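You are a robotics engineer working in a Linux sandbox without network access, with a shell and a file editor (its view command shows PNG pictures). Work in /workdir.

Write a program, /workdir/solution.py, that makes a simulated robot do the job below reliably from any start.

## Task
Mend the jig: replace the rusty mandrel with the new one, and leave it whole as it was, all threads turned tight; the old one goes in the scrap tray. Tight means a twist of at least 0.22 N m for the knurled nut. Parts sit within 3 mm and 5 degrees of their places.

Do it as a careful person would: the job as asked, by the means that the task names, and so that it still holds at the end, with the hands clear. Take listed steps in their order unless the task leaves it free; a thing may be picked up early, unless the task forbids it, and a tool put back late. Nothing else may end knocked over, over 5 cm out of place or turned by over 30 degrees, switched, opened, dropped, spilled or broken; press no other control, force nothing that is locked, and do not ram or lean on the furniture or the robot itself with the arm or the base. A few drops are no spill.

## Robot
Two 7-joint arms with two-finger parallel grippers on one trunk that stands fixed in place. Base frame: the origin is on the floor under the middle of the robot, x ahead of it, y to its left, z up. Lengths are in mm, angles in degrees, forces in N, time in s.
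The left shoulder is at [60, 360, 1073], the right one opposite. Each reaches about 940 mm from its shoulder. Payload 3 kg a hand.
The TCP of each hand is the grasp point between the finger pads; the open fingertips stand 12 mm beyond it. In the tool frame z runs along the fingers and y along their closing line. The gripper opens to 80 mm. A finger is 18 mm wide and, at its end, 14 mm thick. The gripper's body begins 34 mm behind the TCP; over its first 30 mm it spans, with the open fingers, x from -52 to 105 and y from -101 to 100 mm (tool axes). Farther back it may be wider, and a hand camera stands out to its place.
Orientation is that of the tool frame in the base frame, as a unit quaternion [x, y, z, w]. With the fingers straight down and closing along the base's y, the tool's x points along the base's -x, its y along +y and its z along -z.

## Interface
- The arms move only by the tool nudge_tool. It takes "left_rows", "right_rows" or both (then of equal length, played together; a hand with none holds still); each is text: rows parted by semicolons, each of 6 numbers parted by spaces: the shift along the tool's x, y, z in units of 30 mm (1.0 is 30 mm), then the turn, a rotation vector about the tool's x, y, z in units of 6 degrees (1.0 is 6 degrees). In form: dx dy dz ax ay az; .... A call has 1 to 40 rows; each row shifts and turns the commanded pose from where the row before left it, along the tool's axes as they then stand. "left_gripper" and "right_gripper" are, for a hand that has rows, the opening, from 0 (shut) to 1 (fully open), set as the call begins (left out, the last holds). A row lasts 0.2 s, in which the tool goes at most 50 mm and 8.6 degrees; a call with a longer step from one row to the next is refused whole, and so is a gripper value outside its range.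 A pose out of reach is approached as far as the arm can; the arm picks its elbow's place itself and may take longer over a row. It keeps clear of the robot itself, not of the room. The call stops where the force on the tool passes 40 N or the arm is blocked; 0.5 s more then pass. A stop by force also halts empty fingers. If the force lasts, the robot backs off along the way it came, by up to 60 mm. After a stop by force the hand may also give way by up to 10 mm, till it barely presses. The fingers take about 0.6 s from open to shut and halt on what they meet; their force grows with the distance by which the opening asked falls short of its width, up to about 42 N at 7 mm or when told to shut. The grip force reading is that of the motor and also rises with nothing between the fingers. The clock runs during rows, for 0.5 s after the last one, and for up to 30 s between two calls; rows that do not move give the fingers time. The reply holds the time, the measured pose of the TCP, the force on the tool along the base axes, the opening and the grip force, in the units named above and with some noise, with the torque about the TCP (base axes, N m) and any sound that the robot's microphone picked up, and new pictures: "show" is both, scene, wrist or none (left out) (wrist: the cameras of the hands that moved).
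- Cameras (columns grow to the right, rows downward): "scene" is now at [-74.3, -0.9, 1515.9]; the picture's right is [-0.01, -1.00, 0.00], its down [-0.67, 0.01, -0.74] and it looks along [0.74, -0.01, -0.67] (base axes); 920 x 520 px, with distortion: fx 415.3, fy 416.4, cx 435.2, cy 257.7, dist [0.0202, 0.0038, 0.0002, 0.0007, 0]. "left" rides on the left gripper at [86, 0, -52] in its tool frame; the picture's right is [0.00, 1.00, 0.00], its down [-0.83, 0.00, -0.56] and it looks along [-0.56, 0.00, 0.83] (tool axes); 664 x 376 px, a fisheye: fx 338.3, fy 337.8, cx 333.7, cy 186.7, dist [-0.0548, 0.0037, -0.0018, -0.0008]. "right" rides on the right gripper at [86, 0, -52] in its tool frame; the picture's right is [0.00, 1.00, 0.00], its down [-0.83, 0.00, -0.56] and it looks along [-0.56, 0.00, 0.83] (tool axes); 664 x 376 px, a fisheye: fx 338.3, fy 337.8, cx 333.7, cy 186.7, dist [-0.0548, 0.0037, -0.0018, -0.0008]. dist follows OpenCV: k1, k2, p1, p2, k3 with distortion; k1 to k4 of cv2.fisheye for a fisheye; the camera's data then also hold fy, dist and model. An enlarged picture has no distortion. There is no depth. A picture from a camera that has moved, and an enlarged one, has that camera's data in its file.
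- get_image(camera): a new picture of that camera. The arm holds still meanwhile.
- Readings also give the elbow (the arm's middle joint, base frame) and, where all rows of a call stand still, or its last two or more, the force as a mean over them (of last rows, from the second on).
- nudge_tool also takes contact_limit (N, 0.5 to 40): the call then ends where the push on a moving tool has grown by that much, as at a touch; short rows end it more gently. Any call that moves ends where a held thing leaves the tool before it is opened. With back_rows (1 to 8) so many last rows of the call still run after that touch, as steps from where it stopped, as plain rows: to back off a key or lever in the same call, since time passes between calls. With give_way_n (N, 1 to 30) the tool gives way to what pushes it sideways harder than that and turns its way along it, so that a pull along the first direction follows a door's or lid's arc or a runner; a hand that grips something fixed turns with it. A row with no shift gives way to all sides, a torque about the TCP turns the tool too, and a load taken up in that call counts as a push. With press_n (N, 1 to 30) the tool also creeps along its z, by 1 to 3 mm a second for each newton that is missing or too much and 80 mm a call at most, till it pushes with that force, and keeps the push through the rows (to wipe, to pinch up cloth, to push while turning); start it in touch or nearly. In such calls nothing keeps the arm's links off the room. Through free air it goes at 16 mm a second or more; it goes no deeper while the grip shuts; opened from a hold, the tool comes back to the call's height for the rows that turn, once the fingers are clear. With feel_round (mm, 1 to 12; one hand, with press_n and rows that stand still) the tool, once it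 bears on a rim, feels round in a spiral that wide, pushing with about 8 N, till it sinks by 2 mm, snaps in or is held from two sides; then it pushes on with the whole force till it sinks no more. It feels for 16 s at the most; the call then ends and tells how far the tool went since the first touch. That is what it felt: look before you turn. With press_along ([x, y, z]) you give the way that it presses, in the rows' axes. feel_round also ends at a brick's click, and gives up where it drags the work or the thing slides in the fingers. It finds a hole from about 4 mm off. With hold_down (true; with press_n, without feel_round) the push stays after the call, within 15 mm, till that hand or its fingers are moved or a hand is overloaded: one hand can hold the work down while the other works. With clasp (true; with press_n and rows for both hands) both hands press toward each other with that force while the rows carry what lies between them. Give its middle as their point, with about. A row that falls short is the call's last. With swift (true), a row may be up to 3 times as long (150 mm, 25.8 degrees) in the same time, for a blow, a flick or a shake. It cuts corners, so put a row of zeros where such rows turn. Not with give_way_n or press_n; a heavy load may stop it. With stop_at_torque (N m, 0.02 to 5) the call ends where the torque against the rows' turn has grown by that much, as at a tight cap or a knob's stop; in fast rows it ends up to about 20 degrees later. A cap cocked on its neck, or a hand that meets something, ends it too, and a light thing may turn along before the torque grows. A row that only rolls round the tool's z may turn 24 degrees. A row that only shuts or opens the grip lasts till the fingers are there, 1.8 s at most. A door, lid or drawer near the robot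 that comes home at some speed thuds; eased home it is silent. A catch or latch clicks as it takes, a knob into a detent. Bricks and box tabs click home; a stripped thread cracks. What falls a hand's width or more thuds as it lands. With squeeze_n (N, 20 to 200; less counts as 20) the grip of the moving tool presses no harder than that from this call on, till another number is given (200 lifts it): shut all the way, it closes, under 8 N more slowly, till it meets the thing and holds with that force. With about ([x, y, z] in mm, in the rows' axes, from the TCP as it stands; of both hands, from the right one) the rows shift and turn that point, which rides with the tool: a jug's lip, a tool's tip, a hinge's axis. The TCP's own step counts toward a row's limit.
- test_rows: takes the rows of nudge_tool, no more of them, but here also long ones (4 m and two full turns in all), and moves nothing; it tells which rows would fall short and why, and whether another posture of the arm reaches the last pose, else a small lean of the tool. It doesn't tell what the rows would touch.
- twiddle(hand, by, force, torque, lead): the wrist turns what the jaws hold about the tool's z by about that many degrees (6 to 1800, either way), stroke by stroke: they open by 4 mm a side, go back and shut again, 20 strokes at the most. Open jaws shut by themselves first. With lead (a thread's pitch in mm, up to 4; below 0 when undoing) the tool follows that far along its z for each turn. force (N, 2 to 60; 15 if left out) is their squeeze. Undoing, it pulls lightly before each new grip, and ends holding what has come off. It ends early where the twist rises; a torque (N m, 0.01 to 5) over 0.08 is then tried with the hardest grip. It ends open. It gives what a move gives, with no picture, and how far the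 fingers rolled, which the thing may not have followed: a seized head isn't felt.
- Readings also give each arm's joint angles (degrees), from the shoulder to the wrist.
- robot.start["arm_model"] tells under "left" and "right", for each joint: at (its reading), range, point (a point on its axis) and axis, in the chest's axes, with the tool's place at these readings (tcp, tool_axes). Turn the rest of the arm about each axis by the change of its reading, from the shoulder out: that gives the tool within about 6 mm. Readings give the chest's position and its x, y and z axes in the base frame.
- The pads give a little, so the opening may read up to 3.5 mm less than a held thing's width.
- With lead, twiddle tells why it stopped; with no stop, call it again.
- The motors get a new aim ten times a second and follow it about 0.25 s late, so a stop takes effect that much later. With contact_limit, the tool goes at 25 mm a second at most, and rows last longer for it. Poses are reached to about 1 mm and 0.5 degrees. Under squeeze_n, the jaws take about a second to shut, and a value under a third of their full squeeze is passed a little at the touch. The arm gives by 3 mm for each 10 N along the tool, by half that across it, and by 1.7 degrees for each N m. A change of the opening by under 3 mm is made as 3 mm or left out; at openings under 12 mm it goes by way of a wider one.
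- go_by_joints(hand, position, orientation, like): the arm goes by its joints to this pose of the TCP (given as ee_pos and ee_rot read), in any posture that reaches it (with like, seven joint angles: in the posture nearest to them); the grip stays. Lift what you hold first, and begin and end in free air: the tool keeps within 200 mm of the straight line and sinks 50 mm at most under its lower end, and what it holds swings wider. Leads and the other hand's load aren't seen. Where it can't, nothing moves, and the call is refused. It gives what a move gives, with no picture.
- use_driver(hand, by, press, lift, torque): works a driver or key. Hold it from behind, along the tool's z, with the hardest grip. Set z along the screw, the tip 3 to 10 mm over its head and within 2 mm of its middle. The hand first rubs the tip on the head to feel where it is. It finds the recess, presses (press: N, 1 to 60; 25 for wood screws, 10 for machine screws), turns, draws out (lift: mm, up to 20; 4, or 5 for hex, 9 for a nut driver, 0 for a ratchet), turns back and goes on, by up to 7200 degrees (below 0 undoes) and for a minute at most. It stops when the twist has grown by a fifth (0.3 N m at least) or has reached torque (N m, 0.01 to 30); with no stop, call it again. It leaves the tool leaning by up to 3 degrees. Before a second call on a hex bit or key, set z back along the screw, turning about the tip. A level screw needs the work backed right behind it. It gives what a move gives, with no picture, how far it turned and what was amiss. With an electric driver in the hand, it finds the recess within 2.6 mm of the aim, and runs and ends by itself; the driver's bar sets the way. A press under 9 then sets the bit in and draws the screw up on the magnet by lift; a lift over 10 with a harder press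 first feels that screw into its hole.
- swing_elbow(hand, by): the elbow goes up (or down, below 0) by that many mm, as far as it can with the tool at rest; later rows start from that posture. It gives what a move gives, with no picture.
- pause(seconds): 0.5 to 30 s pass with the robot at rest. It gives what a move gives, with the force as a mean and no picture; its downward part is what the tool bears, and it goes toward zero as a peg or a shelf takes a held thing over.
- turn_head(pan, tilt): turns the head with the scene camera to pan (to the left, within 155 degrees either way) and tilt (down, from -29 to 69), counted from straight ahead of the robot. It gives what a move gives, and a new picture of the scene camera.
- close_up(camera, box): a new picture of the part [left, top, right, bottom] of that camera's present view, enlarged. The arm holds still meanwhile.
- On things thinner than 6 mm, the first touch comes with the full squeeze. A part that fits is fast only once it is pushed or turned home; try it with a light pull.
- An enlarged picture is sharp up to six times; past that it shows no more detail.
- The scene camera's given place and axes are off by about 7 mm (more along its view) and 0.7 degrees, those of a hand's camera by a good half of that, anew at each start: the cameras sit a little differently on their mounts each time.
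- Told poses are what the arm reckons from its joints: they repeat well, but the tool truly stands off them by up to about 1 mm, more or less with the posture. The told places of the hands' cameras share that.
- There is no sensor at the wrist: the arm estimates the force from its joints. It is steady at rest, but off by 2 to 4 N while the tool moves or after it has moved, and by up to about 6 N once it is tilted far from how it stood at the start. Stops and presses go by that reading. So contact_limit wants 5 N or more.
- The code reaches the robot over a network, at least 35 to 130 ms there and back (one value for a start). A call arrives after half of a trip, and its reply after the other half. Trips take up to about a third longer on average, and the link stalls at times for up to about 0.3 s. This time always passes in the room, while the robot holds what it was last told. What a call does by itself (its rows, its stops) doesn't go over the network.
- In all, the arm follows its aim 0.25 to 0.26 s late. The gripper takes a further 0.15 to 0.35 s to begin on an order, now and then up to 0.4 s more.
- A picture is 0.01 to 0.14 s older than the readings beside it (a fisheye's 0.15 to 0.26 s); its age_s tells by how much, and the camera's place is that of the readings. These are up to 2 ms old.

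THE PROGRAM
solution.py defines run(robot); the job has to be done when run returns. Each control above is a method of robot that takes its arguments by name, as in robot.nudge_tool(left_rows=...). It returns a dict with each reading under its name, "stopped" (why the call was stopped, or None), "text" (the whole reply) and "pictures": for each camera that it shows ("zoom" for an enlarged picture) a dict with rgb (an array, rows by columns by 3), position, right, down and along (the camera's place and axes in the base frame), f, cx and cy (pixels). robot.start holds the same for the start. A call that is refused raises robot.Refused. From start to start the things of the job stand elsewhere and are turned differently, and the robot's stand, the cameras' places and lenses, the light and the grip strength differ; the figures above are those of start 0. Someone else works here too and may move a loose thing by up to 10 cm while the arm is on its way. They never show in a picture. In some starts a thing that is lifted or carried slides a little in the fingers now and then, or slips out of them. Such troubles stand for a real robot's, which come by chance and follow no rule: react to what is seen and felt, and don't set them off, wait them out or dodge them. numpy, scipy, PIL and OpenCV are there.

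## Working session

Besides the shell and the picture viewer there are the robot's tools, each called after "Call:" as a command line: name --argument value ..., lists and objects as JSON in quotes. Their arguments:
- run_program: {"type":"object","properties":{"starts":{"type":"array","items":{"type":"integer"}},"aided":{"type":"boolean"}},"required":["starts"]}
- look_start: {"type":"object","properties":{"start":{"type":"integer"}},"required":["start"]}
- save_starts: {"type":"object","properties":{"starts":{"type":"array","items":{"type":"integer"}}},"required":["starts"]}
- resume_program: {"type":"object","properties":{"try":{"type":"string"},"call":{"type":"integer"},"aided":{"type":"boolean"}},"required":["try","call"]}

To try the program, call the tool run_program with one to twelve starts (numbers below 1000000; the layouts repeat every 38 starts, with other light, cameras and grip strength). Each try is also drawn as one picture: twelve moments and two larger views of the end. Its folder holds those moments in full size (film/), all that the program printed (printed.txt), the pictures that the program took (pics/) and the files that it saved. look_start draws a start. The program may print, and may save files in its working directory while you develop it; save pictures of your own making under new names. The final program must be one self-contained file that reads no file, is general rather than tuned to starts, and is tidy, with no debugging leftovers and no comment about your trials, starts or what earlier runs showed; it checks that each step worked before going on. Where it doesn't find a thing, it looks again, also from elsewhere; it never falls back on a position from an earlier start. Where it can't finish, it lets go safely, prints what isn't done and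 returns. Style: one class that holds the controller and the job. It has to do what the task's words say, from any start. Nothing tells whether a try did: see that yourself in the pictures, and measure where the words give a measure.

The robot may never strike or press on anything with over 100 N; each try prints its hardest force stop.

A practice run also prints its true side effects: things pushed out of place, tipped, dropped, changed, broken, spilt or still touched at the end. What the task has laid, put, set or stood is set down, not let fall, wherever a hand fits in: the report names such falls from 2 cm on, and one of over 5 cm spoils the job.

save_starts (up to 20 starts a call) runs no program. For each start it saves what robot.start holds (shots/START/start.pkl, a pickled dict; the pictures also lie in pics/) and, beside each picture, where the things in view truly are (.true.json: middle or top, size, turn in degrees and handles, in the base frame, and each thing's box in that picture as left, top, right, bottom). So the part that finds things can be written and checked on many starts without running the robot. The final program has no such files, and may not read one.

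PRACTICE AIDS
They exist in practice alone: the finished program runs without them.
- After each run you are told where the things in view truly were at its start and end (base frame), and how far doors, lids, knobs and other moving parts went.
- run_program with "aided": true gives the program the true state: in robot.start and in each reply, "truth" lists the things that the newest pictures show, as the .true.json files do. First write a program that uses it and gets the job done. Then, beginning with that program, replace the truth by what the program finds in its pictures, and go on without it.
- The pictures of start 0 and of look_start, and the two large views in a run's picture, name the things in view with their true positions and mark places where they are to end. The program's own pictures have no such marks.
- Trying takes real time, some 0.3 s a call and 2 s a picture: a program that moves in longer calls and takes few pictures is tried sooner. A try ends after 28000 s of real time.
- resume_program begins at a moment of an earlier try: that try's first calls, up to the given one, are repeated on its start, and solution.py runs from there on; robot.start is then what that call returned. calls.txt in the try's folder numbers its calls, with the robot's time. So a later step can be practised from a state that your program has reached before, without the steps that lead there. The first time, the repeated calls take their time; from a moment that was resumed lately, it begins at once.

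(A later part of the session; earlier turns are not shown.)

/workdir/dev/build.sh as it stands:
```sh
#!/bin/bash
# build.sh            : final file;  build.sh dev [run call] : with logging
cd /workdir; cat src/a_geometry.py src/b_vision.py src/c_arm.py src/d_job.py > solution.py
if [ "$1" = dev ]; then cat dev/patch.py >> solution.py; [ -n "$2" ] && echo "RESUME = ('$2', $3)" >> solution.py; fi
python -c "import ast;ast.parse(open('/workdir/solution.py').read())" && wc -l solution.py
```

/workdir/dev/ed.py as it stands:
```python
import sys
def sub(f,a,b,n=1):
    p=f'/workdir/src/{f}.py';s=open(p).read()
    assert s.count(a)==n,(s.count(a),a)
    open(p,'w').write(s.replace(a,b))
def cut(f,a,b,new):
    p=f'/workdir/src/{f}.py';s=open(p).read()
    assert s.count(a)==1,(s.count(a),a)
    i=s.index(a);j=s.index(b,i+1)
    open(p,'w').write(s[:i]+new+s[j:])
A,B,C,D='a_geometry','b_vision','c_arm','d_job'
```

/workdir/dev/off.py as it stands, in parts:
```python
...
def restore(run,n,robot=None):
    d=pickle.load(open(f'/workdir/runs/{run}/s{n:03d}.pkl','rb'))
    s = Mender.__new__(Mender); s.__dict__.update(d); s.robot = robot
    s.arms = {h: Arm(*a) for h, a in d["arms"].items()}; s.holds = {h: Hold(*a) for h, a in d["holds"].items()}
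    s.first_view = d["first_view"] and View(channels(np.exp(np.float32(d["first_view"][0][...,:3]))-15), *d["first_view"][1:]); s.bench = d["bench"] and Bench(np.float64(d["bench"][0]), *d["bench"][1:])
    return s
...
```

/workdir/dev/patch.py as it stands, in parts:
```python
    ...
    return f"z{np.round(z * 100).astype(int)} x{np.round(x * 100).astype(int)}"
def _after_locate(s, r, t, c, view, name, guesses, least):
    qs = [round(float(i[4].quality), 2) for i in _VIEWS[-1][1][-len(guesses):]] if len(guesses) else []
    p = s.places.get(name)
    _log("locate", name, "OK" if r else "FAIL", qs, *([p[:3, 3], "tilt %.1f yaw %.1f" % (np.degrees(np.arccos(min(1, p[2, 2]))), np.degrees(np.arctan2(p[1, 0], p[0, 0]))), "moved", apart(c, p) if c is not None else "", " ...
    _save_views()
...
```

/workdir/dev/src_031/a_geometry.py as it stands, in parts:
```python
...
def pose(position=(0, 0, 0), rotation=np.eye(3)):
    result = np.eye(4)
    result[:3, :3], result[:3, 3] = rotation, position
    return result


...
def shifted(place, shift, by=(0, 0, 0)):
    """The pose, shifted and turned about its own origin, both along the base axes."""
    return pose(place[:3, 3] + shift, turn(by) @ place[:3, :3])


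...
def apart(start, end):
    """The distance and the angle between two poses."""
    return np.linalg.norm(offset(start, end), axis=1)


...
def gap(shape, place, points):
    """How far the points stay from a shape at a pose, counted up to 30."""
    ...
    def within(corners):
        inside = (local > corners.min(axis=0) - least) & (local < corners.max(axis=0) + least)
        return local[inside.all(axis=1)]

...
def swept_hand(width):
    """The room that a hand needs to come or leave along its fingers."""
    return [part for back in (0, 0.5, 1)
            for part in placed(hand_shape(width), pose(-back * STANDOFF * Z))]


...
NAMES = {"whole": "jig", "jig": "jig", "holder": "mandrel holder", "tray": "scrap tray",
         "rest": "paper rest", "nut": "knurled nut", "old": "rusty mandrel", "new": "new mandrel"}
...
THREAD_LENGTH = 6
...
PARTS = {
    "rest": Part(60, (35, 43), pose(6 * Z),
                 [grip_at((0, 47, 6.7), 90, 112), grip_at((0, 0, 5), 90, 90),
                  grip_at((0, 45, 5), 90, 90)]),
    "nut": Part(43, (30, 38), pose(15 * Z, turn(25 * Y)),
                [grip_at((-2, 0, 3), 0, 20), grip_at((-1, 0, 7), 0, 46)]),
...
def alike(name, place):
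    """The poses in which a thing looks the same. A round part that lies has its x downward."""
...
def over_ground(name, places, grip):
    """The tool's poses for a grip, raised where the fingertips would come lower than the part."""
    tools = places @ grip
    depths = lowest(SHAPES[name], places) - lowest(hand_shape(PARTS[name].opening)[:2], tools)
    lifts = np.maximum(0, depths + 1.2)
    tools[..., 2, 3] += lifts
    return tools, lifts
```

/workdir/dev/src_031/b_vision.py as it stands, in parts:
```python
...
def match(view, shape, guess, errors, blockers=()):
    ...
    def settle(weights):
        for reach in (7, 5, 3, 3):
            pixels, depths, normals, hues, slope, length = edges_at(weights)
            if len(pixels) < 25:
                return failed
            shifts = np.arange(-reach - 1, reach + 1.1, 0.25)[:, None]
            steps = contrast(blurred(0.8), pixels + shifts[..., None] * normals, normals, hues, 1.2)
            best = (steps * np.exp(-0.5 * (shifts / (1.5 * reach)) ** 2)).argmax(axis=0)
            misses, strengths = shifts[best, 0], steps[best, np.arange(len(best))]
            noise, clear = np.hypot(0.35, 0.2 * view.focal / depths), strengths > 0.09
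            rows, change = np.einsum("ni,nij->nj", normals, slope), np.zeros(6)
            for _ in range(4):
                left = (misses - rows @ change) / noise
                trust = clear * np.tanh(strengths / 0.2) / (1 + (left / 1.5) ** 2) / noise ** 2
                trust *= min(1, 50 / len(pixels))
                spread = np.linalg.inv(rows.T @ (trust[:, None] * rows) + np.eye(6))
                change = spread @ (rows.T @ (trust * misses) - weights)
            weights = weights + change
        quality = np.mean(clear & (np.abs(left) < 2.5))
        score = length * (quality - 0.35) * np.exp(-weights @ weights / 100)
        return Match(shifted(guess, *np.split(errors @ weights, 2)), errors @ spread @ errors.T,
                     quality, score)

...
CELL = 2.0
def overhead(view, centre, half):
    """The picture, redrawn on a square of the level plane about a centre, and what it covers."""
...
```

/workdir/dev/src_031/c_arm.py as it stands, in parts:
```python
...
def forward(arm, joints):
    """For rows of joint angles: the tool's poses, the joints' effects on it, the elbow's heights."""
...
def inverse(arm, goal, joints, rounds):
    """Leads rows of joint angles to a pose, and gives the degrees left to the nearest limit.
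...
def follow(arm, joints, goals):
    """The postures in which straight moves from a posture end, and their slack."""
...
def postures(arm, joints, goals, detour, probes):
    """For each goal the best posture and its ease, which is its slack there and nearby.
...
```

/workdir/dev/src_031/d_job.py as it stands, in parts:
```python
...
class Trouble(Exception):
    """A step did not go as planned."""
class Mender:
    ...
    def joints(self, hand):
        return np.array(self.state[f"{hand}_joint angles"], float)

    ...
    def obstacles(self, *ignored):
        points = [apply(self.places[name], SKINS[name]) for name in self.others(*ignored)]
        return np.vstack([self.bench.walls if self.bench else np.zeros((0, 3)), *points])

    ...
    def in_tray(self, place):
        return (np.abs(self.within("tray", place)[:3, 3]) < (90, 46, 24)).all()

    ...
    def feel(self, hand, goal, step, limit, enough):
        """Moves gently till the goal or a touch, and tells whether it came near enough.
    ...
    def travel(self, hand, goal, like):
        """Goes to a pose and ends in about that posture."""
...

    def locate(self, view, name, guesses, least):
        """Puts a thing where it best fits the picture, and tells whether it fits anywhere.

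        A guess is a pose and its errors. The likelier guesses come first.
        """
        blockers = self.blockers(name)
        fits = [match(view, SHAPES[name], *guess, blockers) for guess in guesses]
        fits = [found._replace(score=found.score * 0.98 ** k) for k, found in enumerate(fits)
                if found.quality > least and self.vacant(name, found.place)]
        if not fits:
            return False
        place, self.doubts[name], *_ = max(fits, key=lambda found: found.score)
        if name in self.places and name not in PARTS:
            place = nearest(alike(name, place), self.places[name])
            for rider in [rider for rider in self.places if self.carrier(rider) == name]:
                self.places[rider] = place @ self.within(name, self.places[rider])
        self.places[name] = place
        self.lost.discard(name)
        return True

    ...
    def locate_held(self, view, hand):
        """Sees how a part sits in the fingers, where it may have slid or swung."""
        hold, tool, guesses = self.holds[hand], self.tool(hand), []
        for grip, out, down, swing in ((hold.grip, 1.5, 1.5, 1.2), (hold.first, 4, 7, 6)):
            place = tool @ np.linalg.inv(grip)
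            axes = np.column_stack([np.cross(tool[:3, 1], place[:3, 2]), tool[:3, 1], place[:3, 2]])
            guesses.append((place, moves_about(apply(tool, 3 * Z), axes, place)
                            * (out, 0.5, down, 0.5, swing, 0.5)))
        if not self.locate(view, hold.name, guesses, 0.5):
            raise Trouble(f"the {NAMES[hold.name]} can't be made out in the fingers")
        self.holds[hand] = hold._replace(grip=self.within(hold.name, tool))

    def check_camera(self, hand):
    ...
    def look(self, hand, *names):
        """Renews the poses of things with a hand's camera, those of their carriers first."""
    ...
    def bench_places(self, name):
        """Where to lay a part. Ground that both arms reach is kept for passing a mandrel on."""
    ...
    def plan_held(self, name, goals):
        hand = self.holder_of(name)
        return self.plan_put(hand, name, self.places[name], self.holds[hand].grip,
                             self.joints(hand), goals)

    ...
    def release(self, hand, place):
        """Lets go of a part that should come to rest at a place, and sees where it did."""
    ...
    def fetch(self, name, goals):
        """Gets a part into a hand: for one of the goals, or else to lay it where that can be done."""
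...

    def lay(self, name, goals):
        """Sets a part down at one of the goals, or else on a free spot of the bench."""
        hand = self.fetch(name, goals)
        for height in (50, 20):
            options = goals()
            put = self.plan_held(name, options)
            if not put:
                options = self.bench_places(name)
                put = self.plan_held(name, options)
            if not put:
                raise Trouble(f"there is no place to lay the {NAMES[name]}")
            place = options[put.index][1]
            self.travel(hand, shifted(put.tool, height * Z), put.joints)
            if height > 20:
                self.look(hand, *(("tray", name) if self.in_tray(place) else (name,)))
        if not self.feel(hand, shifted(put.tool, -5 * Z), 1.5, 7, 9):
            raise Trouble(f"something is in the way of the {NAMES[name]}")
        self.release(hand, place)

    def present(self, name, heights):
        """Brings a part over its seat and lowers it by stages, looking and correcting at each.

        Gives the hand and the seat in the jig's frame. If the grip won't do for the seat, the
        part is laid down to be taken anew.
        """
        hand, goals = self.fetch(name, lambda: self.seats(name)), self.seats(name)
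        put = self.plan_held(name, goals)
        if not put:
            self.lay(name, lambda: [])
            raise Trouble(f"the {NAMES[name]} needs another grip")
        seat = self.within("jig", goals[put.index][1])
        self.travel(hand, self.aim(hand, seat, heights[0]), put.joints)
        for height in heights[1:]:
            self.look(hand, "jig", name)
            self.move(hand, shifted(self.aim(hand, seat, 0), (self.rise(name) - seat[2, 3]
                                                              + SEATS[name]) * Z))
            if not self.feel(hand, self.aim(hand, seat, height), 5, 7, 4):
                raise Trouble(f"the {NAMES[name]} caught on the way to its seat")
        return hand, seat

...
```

```bash
cd /workdir && cat > /tmp/e.py <<'EOF'
exec(open('/workdir/dev/ed.py').read())
sub(D,'''    def locate(self, view, name, guesses, least):''','''    def locate(self, view, name, guesses, least, discount=0.98):''')
sub(D,'''A guess is a pose and its errors. The likelier guesses come first.''','''A guess is a pose and its errors. Each counts less than the one before, by the discount.''')
sub(D,'''found.score * 0.98 ** k''','''found.score * discount ** k''')
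sub(D,'''        if not self.locate(view, hold.name, guesses, 0.5):
            raise Trouble(f"the {NAMES[hold.name]} can't be made out in the fingers")
        self.holds[hand] = hold._replace(grip=self.within(hold.name, tool))
''','''        if self.locate(view, hold.name, guesses, 0.5, discount=0.7):
            self.holds[hand] = hold._replace(grip=self.within(hold.name, tool))
''')
cut(D,'''    def lay(self, name, goals):''','''    def present(''','''    def lay(self, name, goals):
        """Sets a part down at one of the goals, or else on a free spot of the bench."""
        def plan():
            for options in (goals, lambda: self.bench_places(name)):
                places = options()
                if put := self.plan_held(name, places):
                    return put, places[put.index][1]
            return None

        hand = self.fetch(name, goals)
        first = plan()
        if not first:
            self.holds[hand] = self.holds[hand]._replace(grip=self.holds[hand].first)
            raise Trouble(f"there is no place to lay the {NAMES[name]}")
        put, place = first
        self.travel(hand, shifted(put.tool, 50 * Z), put.joints)
        self.look(hand, *(("tray", name) if self.in_tray(place) else (name,)))
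        put, place = plan() or first
        self.travel(hand, shifted(put.tool, 20 * Z), put.joints)
        if not self.feel(hand, shifted(put.tool, -5 * Z), 1.5, 7, 9):
            raise Trouble(f"something is in the way of the {NAMES[name]}")
        self.release(hand, place)

''')
sub(D,'''        for _ in range(4):
            left = np.clip(THREAD_LENGTH - self.rise''','''        for _ in range(6):
            left = np.clip(THREAD_LENGTH - self.rise''')
EOF
python /tmp/e.py && sed -i 's/def _after_locate(s, r, t, c, view, name, guesses, least):/def _after_locate(s, r, t, c, view, name, guesses, least, *a):/' dev/patch.py && rm -rf runs/00* runs/01* ; dev/build.sh; du -sh runs
```

```text
1562 solution.py
2.6G	runs
```

Call:
run_program --starts '[47,58]'

```text
start 47: the program ran to its end; ended at 92 s after 33 calls; force stops 0; side effects: none; picture: runs/032_start47/film.png
truly, at the start (base frame, mm): new mandrel middle [794.0, -221.0, 798.0], turned -85.0 degrees; paper rest middle [785.0, -80.0, 782.0], turned -90.0 degrees; knurled nut middle [785.0, -80.0, 764.0], turned -90.0 degrees; rusty mandrel middle [785.0, -80.0, 810.0], turned -90.0 degrees; scrap tray top [816.0, 199.0, 724.0], turned -74.0 degrees; scrap tray middle [816.0, 199.0, 735.0], turned -74.0 degrees
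truly, at the end (base frame, mm): new mandrel middle [794.0, -221.0, 798.0], turned -85.0 degrees; paper rest middle [785.0, -80.0, 782.0], turned -90.0 degrees; knurled nut middle [785.0, -80.0, 764.0], turned -90.0 degrees; rusty mandrel middle [785.0, -80.0, 810.0], turned -90.0 degrees; scrap tray top [816.0, 199.0, 724.0], turned -74.0 degrees; top plate middle [680.0, 530.0, 732.0], turned -90.0 degrees; catch tray middle [795.0, 485.0, 731.0], turned -90.0 degrees; mandrel holder middle [824.0, -218.0, 735.0], turned -85.0 degrees; thumb nut middle [655.0, 637.0, 728.0], turned -90.0 degrees; hand wheel middle [787.0, 610.0, 747.0], turned 112.0 degrees; scrap tray middle [816.0, 199.0, 735.0], turned -74.0 degrees; thumb nut middle [713.0, 637.0, 728.0], turned -90.0 degrees; steel roller middle [850.0, 602.0, 743.0], turned 5.0 degrees; thumb nut middle [655.0, 695.0, 728.0], turned -90.0 degrees; thumb nut middle [713.0, 695.0, 728.0], turned -90.0 degrees; roller rest middle [845.0, 610.0, 732.0], turned -90.0 degrees
23 s: no hand can take the paper rest
38 s: no hand can take the paper rest
48 s: no hand can take the paper rest
58 s: no hand can take the paper rest
69 s: no hand can take the paper rest
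79 s: no hand can take the paper rest
Not done, and what depends on it: lay the paper rest aside.

start 58: the program ran to its end; ended at 517 s after 270 calls; force stops 0; side effects: none; picture: runs/032_start58/film.png
truly, at the start (base frame, mm): new mandrel middle [743.0, -339.0, 798.0], turned -118.0 degrees; paper rest middle [785.0, -80.0, 782.0], turned -90.0 degrees; knurled nut middle [785.0, -80.0, 764.0], turned -90.0 degrees; rusty mandrel middle [785.0, -80.0, 810.0], turned -90.0 degrees; scrap tray top [796.0, 91.0, 724.0], turned -116.0 degrees; mandrel holder middle [770.0, -353.0, 735.0], turned -118.0 degrees; scrap tray middle [796.0, 91.0, 735.0], turned -116.0 degrees
truly, at the end (base frame, mm): new mandrel middle [785.0, -80.0, 810.0], turned -105.0 degrees; paper rest middle [785.0, -81.0, 782.0], turned -90.0 degrees; knurled nut middle [785.0, -80.0, 764.0], turned -100.0 degrees; rusty mandrel middle [797.0, 92.0, 730.0], turned -117.0 degrees; scrap tray top [797.0, 91.0, 724.0], turned -116.0 degrees; mandrel holder middle [770.0, -353.0, 735.0], turned -118.0 degrees; top plate middle [680.0, 530.0, 732.0], turned -90.0 degrees; catch tray middle [795.0, 485.0, 731.0], turned -90.0 degrees; thumb nut middle [655.0, 637.0, 728.0], turned -90.0 degrees; hand wheel middle [787.0, 610.0, 747.0], turned 112.0 degrees; thumb nut middle [713.0, 637.0, 728.0], turned -90.0 degrees; steel roller middle [850.0, 602.0, 743.0], turned 5.0 degrees; thumb nut middle [655.0, 695.0, 728.0], turned -90.0 degrees; thumb nut middle [713.0, 695.0, 728.0], turned -90.0 degrees; roller rest middle [845.0, 610.0, 732.0], turned -90.0 degrees; scrap tray middle [797.0, 91.0, 735.0], turned -116.0 degrees
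34 s: no hand can take the paper rest
The jig is mended, and the rusty mandrel lies in the scrap tray.
```

```bash
cd /workdir && dev/build.sh dev
```

```text
1678 solution.py
```

Call:
run_program --starts '[47]' --aided true

```text
start 47: the program ran to its end; ended at 48 s after 21 calls; force stops 0; side effects: none; picture: runs/033_start47/film.png
truly, at the start (base frame, mm): new mandrel middle [794.0, -221.0, 798.0], turned -85.0 degrees; paper rest middle [785.0, -80.0, 782.0], turned -90.0 degrees; knurled nut middle [785.0, -80.0, 764.0], turned -90.0 degrees; rusty mandrel middle [785.0, -80.0, 810.0], turned -90.0 degrees; scrap tray top [816.0, 199.0, 724.0], turned -74.0 degrees; scrap tray middle [816.0, 199.0, 735.0], turned -74.0 degrees
truly, at the end (base frame, mm): new mandrel middle [794.0, -221.0, 798.0], turned -85.0 degrees; paper rest middle [785.0, -80.0, 782.0], turned -90.0 degrees; knurled nut middle [785.0, -80.0, 764.0], turned -90.0 degrees; rusty mandrel middle [785.0, -80.0, 810.0], turned -90.0 degrees; scrap tray top [816.0, 199.0, 724.0], turned -74.0 degrees; scrap tray middle [816.0, 199.0, 735.0], turned -74.0 degrees; mandrel holder middle [824.0, -218.0, 735.0], turned -85.0 degrees; leaflet middle [1043.0, -2.0, 853.0], turned -92.0 degrees
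23 s: no hand can take the paper rest
38 s: no hand can take the paper rest
dev stop
```

```bash
cd /workdir && cut -c1-220 runs/033_start47/log.txt | head -50
```

```text
  0    0.0 ===== survey real 0
  2    0.0    nudge l 11  -> [ 620.3  380.2 1019.8] w 80.0 F [1.3 0.9 0.4] q [  3   5  -5 120   1  55  -2]
  3    3.0    nudge r 5  -> [ 475.5 -272.4 1019.6] w 80.0 F [ 0.6 -1.3  1.3] q [  7 -18   5 146   2  52  10]
  4    4.6    go_by r 1  -> [ 620.3 -380.3 1019.9] w 80.0 F [-1.2 -0.1  0. ] q [  0   5  -2 120   1  55  -3]
  6    6.2    nudge r 5  -> [ 620.  -379.9 1019.9] w 80.0 F [-1.1  0.   0.1] q [  0   5  -2 120   0  55  -3]
 10    9.2    nudge l 16  -> [658.   -4.4 960.1] w 80.0 F [-0.3  0.   0.1] q [23 33 10 88 -6 59  3]
 11   18.6    nudge l 1 {'left_gripper': 0.57} -> [658.   -4.2 960.1] w 46.0 F [-0.3  0.3  0. ] q [23 33 10 88 -6 59  3]
 13   21.0 calibrate left 0.81 [ 0.3  1.5 -1.5] [-0.  -0.  -0.1]
 15   22.9 locate whole OK [0.8] [783.9 -82.4 720. ] tilt 0.3 yaw -0.3 moved [8.5 0.5] sd [0.2 0.2 0.3 0.1 0.1 0.1] 
 15   22.9 calibrate scene 0.72 [-1.8 -1.6 -5. ] [0.3 0.2 0.1]
 15   22.9 ===== find_lost real 30
 15   22.9 locate holder OK [0.98, 0.61, 0.46, 0.44, 0.44, 0.45] [ 824.1 -221.2  719.8] tilt 0.1 yaw 4.6 moved  sd [0.8 0.2 0.7 0.3 0.2 0.2] err [ 0.1 -3.2 -0.2] true yaw -85.0 tilt 0
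 15   22.9 locate tray OK [1.0, 0.61, 0.0, 0.0, 0.0, 1.0] [813.6 198.9 720. ] tilt 0.1 yaw 16.1 moved  sd [0.7 0.2 0.6 0.2 0.1 0.1] err [-2.4 -0.1 -0. ] true yaw -74.0 tilt 0
 15   22.9 locate new OK [0.85, 0.0] [ 793.5 -223.3  796.2] tilt 0.7 yaw 4.5 moved  sd [1.2 0.3 1.1 0.2 0.6 3. ] err [-0.5 -2.3 -1.8] true yaw -85.0 tilt 0
 15   22.9 ===== map_bench real 39
 15   22.9 ===== ['rest']('lay',) real 39
 15   22.9 plan_pick rest None 0.2s
 15   22.9 plan_pick rest None 0.2s
 15   22.9 TROUBLE no hand can take the paper rest
 15   22.9 ===== recover real 40
 16   36.3 ===== find_lost real 47
 18   37.5 locate rest OK [0.7, 0.75, 0.73, 0.73, 0.66, 0.0, 0.0, 0.0, 0.0, 0.0, 0.0, 0.0, 0.0, 0.0, 0.0, 0.0, 0.0, 0.0, 0.0, 0.0, 0.7] [781.3 -83.3 783.9] tilt 3.0 yaw -2.2 moved [3.6 3.2] sd [0.9 0.4 1.  0.8 1.  0.7] e
 18   37.5 ===== ['rest']('lay',) real 56
 18   37.5 plan_pick rest None 0.2s
 18   37.5 plan_pick rest None 0.2s
 18   37.5 TROUBLE no hand can take the paper rest
 18   37.5 ===== recover real 57
 19   47.1 ===== find_lost real 62
 21   48.2 locate rest OK [0.74, 0.75, 0.75, 0.76, 0.7, 0.0, 0.0, 0.0, 0.0, 0.0, 0.0, 0.0, 0.0, 0.0, 0.0, 0.0, 0.0, 0.0, 0.0, 0.0, 0.74] [781.4 -83.1 783.8] tilt 3.3 yaw -2.4 moved [0.2 0.5] sd [0.9 0.4 1.  0.8 1.  0.7] 
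 21   48.2 ===== ['rest']('lay',) real 71
 21   48.2 plan_pick rest None 0.2s
 21   48.2 plan_pick rest None 0.2s
 21   48.2 TROUBLE no hand can take the paper rest
 21   48.2 Traceback (most recent call last):
  File "solution.py", line 1661, in act
    try: action()
         ~~~~~~^^
  File "solution.py", line 1520, in <lambda>
    lambda: self.lay("rest", lambda: self.bench_places("rest")), True),
            ~~~~~~~~^^^^^^^^^^^^^^^^^^^^^^^^^^^^^^^^^^^^^^^^^^^
  File "solution.py", line 1277, in lay
    hand = self.fetch(name, goals)
  File "solution.py", line 1257, in fetch
    raise Trouble(f"no hand can take the {NAMES[name]}")
<run_path>.Trouble: no hand can take the paper rest

During handling of the above exception, another exception occurred:

Traceback (most recent call last):
  File "solution.py", line 1674, in run
```

```bash
cd /workdir && cat > /tmp/d.py <<'EOF'
exec(open('/workdir/dev/off.py').read())
m=restore('033_start47',15)
b=m.bench
print(b.free.mean(), len(b.walls), len(m.bench_places('rest')))
top,grid,cov=overhead(m.first_view,m.places['jig'][:3,3]*(1,0,1),540)
raw=np.clip(np.exp(top.image[...,:3])-15,0,255).astype(np.uint8)[:,:,::-1].copy()
o=raw.copy();o[b.free>0]=(0.6*o[b.free>0]+(0,100,0)).astype(np.uint8)
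c=((b.walls-b.grid[0,0])[:,:2]*(1,-1)/CELL).astype(int)
o[c[:,1],c[:,0]]=(0,0,255)
cv2.imwrite('/tmp/a.png',np.hstack([raw,o]))
EOF
python /tmp/d.py
```

```text
0.42005829903978054 4394 600
```

View /tmp/a.png

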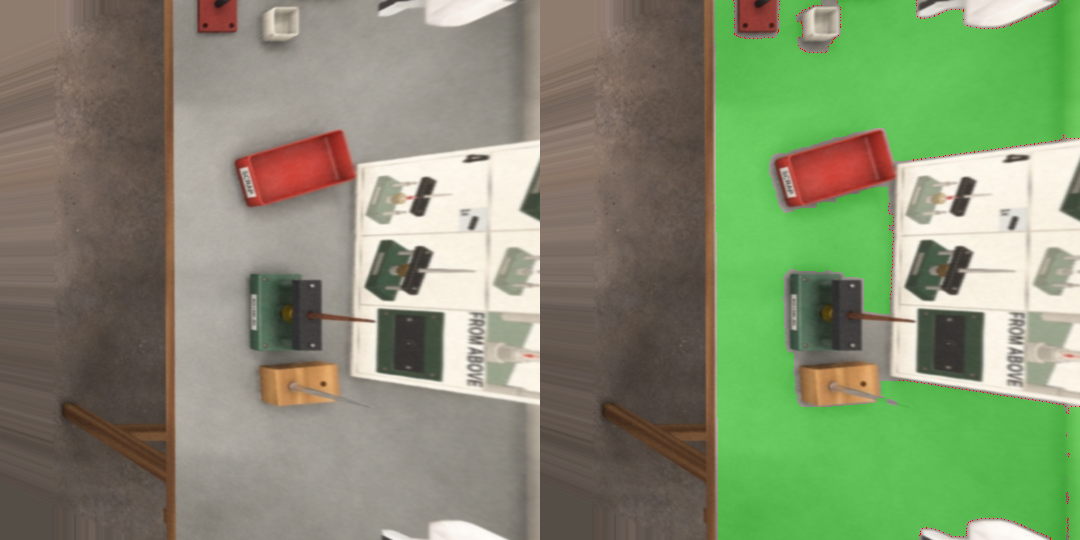

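```bash
cd /workdir && cat > /tmp/d.py <<'EOF'
exec(open('/workdir/dev/off.py').read())
for run,n in (('033_start47',15),('031_start9',13)):
  m=restore(run,n)
  print(m.places['jig'][:3,3],m.hands,[a.shoulder for a in m.arms.values()])
  frames=np.array(alike('rest',m.places['rest']));obs=m.obstacles()
  for hand in m.hands:
    for rank,grip in enumerate(PARTS['rest'].grips):
        tools,lifts=over_ground('rest',frames,grip)
        j,e=postures(m.arms[hand],m.joints(hand),tools[:2],3,())
        body=swept_hand(60)
        print(hand,rank,e,j[np.argmax(e)].round(),[round(gap(body,t,obs),1) for t in tools[:2]],[round(gap(body,t,m.obstacles('rest')),1) for t in tools[:2]],np.linalg.norm(tools[:2,:3,3]-m.arms[hand].shoulder,axis=1))
EOF
python /tmp/d.py
```

```text
[783.9 -82.4 720. ] ['left', 'right'] [array([  60. ,  359.8, 1073.2]), array([  60. , -360.2, 1073.2])]
left 0 [-inf -inf] [ 17.  75.  18.  44.   5.  54. -72.] [np.float64(8.2), np.float64(-7.8)] [np.float64(8.2), np.float64(-7.8)] [871.3 918.3]
left 1 [-inf -inf] [ 30.  84.   5.  21.  -5.  74. -57.] [np.float64(-32.0), np.float64(-32.0)] [np.float64(-32.0), np.float64(-32.0)] [894.3 894.3]
left 2 [-inf -inf] [ 27.  84.   6.  21.  -6.  74. -61.] [np.float64(-10.4), np.float64(-10.4)] [np.float64(-10.4), np.float64(-10.4)] [873.2 917.1]
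right 0 [-inf  25.] [  3.  59.  15.  74.  12.  45. -87.] [np.float64(8.2), np.float64(-7.8)] [np.float64(8.2), np.float64(-7.8)] [843. 810.]
right 1 [14.4 25. ] [ 15.  65.  10.  58. -11.  58. -64.] [np.float64(-32.0), np.float64(-32.0)] [np.float64(-32.0), np.float64(-32.0)] [825.8 825.8]
right 2 [ 7.5 25. ] [ 11.  61.  10.  66. -11.  54. -67.] [np.float64(-10.4), np.float64(-10.4)] [np.float64(-10.4), np.float64(-10.4)] [842.3 811.4]
[786.3 -78.6 719.7] ['left', 'right'] [array([  59.9,  360.1, 1072.9]), array([  59.9, -359.9, 1072.9])]
left 0 [14.9 -inf] [ 17.  74.  16.  45.   6.  53. -72.] [np.float64(8.1), np.float64(-8.2)] [np.float64(8.1), np.float64(-8.2)] [871.1 918.6]
left 1 [-inf -inf] [ 30.  84.   4.  21.  -5.  74. -57.] [np.float64(-32.0), np.float64(-32.0)] [np.float64(-32.0), np.float64(-32.0)] [894.4 894.4]
left 2 [-inf -inf] [ 27.  84.   5.  21.  -5.  74. -60.] [np.float64(-10.4), np.float64(-10.4)] [np.float64(-10.4), np.float64(-10.4)] [873.1 917.5]
right 0 [-inf  25.] [  4.  59.  15.  73.  12.  45. -88.] [np.float64(8.1), np.float64(-8.2)] [np.float64(8.1), np.float64(-8.2)] [845.3 813.1]
right 1 [14.7 25. ] [ 15.  66.  10.  57. -11.  58. -65.] [np.float64(-32.0), np.float64(-32.0)] [np.float64(-32.0), np.float64(-32.0)] [828.5 828.5]
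right 2 [-inf  25.] [ 12.  61.  10.  65. -11.  54. -68.] [np.float64(-10.4), np.float64(-10.4)] [np.float64(-10.4), np.float64(-10.4)] [844.7 814.6]
```

```bash
cd /workdir && cat > /tmp/d.py <<'EOF'
exec(open('/workdir/dev/off.py').read())
for run,n in (('033_start47',15),('031_start9',13)):
  m=restore(run,n)
  frames=np.array(alike('rest',m.places['rest']))
  for hand in m.hands:
    arm=m.arms[hand]
    print(hand,arm.limits.T)
    tools,lifts=over_ground('rest',frames,PARTS['rest'].grips[0]);tools=tools[:1]
    j,s=follow(arm,m.joints(hand),tools);print(' follow',j.round(),s)
    farther, higher = tools.copy(), pose(110 * Z) @ tools
    farther[:, :3, 3] += 0.012 * (tools[:, :3, 3] - arm.shoulder)
    for nb in (tools,farther,higher):
      for r in (2,6):
        jj,ss=inverse(arm,nb,j,r);print('  ',r,jj.round(),ss,apart(forward(arm,jj)[0][0],nb[0]))
EOF
python /tmp/d.py
```

```text
left [[-164.  -99. -164.    6. -164.  -33. -209.]
 [ 164.   99.  164.  174.  164.  179.  119.]]
 follow [[ 17.  75.  18.  44.   5.  54. -72.]] [23.9]
   2 [[ 18.  75.  15.  44.   7.  54. -73.]] [24.2] [0. 0.]
   6 [[ 20.  74.  12.  44.  12.  54. -74.]] [24.5] [0. 0.]
   2 [[ 20.  84.  16.  28.   6.  61. -72.]] [-inf] [1.7 0.2]
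   6 [[ 21.  83.  13.  28.   9.  61. -73.]] [-inf] [1.7 0.2]
   2 [[ 17.  63.  16.  51.   7.  59. -70.]] [36.4] [0. 0.]
   6 [[ 18.  62.  13.  50.  11.  60. -72.]] [36.8] [0. 0.]
right [[-164.  -99. -164.    6. -164.  -33. -209.]
 [ 164.   99.  164.  174.  164.  179.  119.]]
 follow [[ 32.  88. -18.  16.  -0.  88. 119.]] [-inf]
   2 [[ 32.  88. -19.  16.   1.  88. 119.]] [-inf] [30.8  1.2]
   6 [[ 33.  88. -21.  16.   3.  88. 119.]] [-inf] [30.8  1.1]
   2 [[ 32.  88. -19.  16.   1.  88. 119.]] [-inf] [40.1  1.4]
   6 [[ 32.  88. -20.  16.   2.  88. 119.]] [-inf] [40.2  1.3]
   2 [[ 33.  79. -20.  16.   1.  96. 117.]] [-inf] [28.2  0.9]
   6 [[ 33.  79. -22.  16.   2.  96. 117.]] [-inf] [28.1  0.9]
left [[-164.  -99. -164.    6. -164.  -33. -209.]
 [ 164.   99.  164.  174.  164.  179.  119.]]
 follow [[ 17.  74.  16.  45.   6.  53. -72.]] [24.7]
   2 [[ 18.  74.  14.  45.   8.  53. -73.]] [24.9] [0. 0.]
   6 [[ 20.  74.  11.  45.  12.  53. -74.]] [25.2] [0. 0.]
   2 [[ 21.  84.  14.  27.   7.  61. -72.]] [14.9] [0.8 0.1]
   6 [[ 21.  84.  12.  27.  10.  61. -72.]] [15.] [0.8 0.1]
   2 [[ 17.  62.  15.  51.   8.  59. -70.]] [37.] [0. 0.]
   6 [[ 19.  62.  12.  51.  11.  59. -71.]] [37.3] [0. 0.]
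right [[-164.  -99. -164.    6. -164.  -33. -209.]
 [ 164.   99.  164.  174.  164.  179.  119.]]
 follow [[ 32.  88. -18.  16.  -0.  87. 119.]] [-inf]
   2 [[ 32.  88. -19.  16.   1.  87. 119.]] [-inf] [30.8  1. ]
   6 [[ 33.  88. -21.  16.   3.  87. 119.]] [-inf] [30.9  1. ]
   2 [[ 32.  88. -19.  16.   1.  87. 119.]] [-inf] [40.2  1.3]
   6 [[ 32.  88. -20.  16.   2.  87. 119.]] [-inf] [40.3  1.2]
   2 [[ 33.  79. -20.  16.   1.  95. 117.]] [-inf] [28.2  0.9]
   6 [[ 33.  79. -21.  16.   2.  95. 116.]] [-inf] [28.1  0.9]
```

```bash
cd /workdir && cat dev/mock.py
```

```text
"""Kinematic stand-in for the robot, to test planning without pictures."""
import sys,pickle,time,io,contextlib,os
sys.path.insert(0,'/workdir/dev')
exec(''.join(open(f'/workdir/src/{n}.py').read() for n in('a_geometry','b_vision','c_arm','d_job')))
with contextlib.redirect_stdout(io.StringIO()): from lay import L
np.set_printoptions(precision=0,suppress=True,linewidth=170)
class Fake:
    class Refused(Exception): pass
    def __init__(s,n):
        s.start=pickle.load(open(f'/workdir/shots/{n}/start.pkl','rb'));s.st={k:v for k,v in s.start.items()};s.st['text']='';s.st['stopped']=None
        s.arms={h:arm_of(s.start,h) for h in SIDES};s.m=None;s.sw=0;s.minslack=99;s.verbose=False
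    def T(s,h): return pose(s.st[h+'_ee_pos'],Rotation.from_quat(s.st[h+'_ee_rot']).as_matrix())
    def way(s,h,rows,check=True):
        T=s.T(h);q=np.array(s.st[h+'_joint angles'],float)[None];out=[]
        for r in rows.split(';'):
            v=np.array(r.split(),float)
            if check: assert np.linalg.norm(v[:3])*30<=50 and np.linalg.norm(v[3:])*6<=8.6,v
            T=T@pose(v[:3]*30,turn(v[3:]*6));q,sl=inverse(s.arms[h],T,q,1 if check else 3);out.append((T,q[0],sl[0]))
        assert len(out)<=40
        return out
    def put(s,h,T,q):
        s.st[h+'_ee_pos']=T[:3,3];s.st[h+'_ee_rot']=Rotation.from_matrix(T[:3,:3]).as_quat();s.st[h+'_joint angles']=q
    def nudge_tool(s,**k):
        h='left' if 'left_rows' in k else 'right';w=s.way(h,k[h+'_rows']);s.st['time_s']+=.2*len(w)+.6
        for T,q,sl in w:
            if sl<-99: break
            s.put(h,T,q);s.minslack=min(s.minslack,sl)
        if h+'_gripper' in k:
            g=k[h+'_gripper']*80
            if g==0:
                p=s.T(h)[:3,3];n=min(PARTS,key=lambda n:np.linalg.norm(apply(s.m.places[n],SKINS[n])-p,axis=1).mean() if 0 else min(np.linalg.norm(apply(s.m.places[n],gr[:3,3])-p) for gr in PARTS[n].grips));g=np.mean(PARTS[n].widths)
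            s.st[h+'_grip_width']=g
        if 'feel_round' in k: s.put(h,shifted(s.T(h),-18*Z),s.st[h+'_joint angles'])
        return s.st
    def test_rows(s,**k):
        h='left' if 'left_rows' in k else 'right'
        return {'text':'every row is in reach' if min(x[2] for x in s.way(h,k[h+'_rows'],False))>=-99 else 'short'}
    def go_by_joints(s,hand,position,orientation,like):
        T=pose(position,Rotation.from_quat(orientation).as_matrix());q,sl=inverse(s.arms[hand],T,np.array([like],float),30)
        if sl[0]<-99: raise s.Refused('no posture')
        s.put(hand,T,q[0]);s.sw+=1;s.st['time_s']+=4
        if hand in s.m.holds: s.m.note('SWITCH-HELD')
        return s.st
    def swing_elbow(s,hand,by):
        q=np.array(s.st[hand+'_joint angles'],float)[None];s.put(hand,s.T(hand),inverse(s.arms[hand],s.T(hand),q,30)[0][0]);return s.st
    def pause(s,seconds): s.st['time_s']+=seconds;return s.st
def dirs(T): z=T[:3,2];return 'az%d dip%d up%d'%(np.degrees(np.arctan2(z[1],z[0])),np.degrees(np.arcsin(-z[2])),100*T[2,0])
class Mock(Mender):
    def note(s,*a): s.notes.append(' '.join(map(str,a)))
    def setup(s,n):
        s.notes=[];s.n=n;s.robot.m=s;s.looks=0;s.hook=None
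    def survey(s):
        T=L[s.n];J=pose(np.r_[(T.get('knurled nut') or T['paper rest'])['centre'][:2],720]);s.park(*SIDES)
        s.places={'jig':J,**{k:J@pose(SEATS[k]*Z) for k in('rest','nut','old')}}
        t=T['new mandrel'];s.places['new']=pose(t['centre']);d=heading(t['yaw']+90);d*=np.sign(d[0])
        s.places['holder']=pose(np.array(t['centre'])-78*Z+30*d,turn((t['yaw']+90)*Z))
        t=T.get('scrap tray') or dict(centre=J[:3,3]+(20,260,15),yaw=-90);s.places['tray']=pose(np.array(t['centre'])-15*Z,turn((t['yaw']+90)*Z))
        s.doubts={k:doubt_of(1,1,1,1) for k in s.places};s.first_view=True;s.overlook('left',J[:3,3])
    def map_bench(s):
        J=s.places['jig'][:3,3];t=np.arange(0,1080,CELL);grid=J*(1,0,1)+(-540,540,0)+t[None,:,None]*X-t[:,None,None]*Y
        free=(grid[...,0]>J[0]-188)&(grid[...,0]<J[0]+165)&(grid[...,1]<480)&(grid[...,1]>-530)
        w=[(J[0]+165,J[1]+y,720+z) for y in range(-70,300,8) for z in range(10,260,20)]+[(x,485,720+z) for x in range(560,900,8) for z in range(10,260,20)]
        s.bench=Bench(grid,np.uint8(free),np.array(w,float))
    def check_camera(s,h): pass
    def look(s,hand,*names): s.looks+=1;s.call('pause',seconds=.7)
    def roll(s,hand,az,sense,count):
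        super().roll(hand,az,sense,1);s.places['nut']=shifted(s.places['nut'],((6 if sense>0 else 0)-s.rise('nut'))*Z);s.robot.st['time_s']+=count*1.7
    def resists(s,h,a): super().resists(h,a);return True
    def check(s): s.park(*SIDES);s.checked=True
    def face_nut(s): r=super().face_nut();s.note('nut',r[0][0],r[1]);return r
    def grasp(s,h,n,T): super().grasp(h,n,T);s.note(n,h[0],dirs(T))
    def release(s,h,p):
        n=s.holds[h].name;s.note('->',(p[:2,3]-s.places['jig'][:2,3]).astype(int),dirs(s.tool(h)) if n in('old','rest') else '','|');super().release(h,p)
def trial(n):
    t=time.time();r=Fake(n);m=Mock(r);m.setup(n);o=io.StringIO()
    with contextlib.redirect_stdout(o): m.mend()
    print(n,'%ds cpu %ds sw %d slack %d looks %d:'%(r.st['time_s'],time.time()-t,r.sw,r.minslack,m.looks),*m.notes,o.getvalue().replace('The jig is mended, and the rusty mandrel lies in the scrap tray.\n','').replace('\n',' / '),flush=True)
if __name__=='__main__':
    for n in map(int,sys.argv[1:]): trial(n)
```

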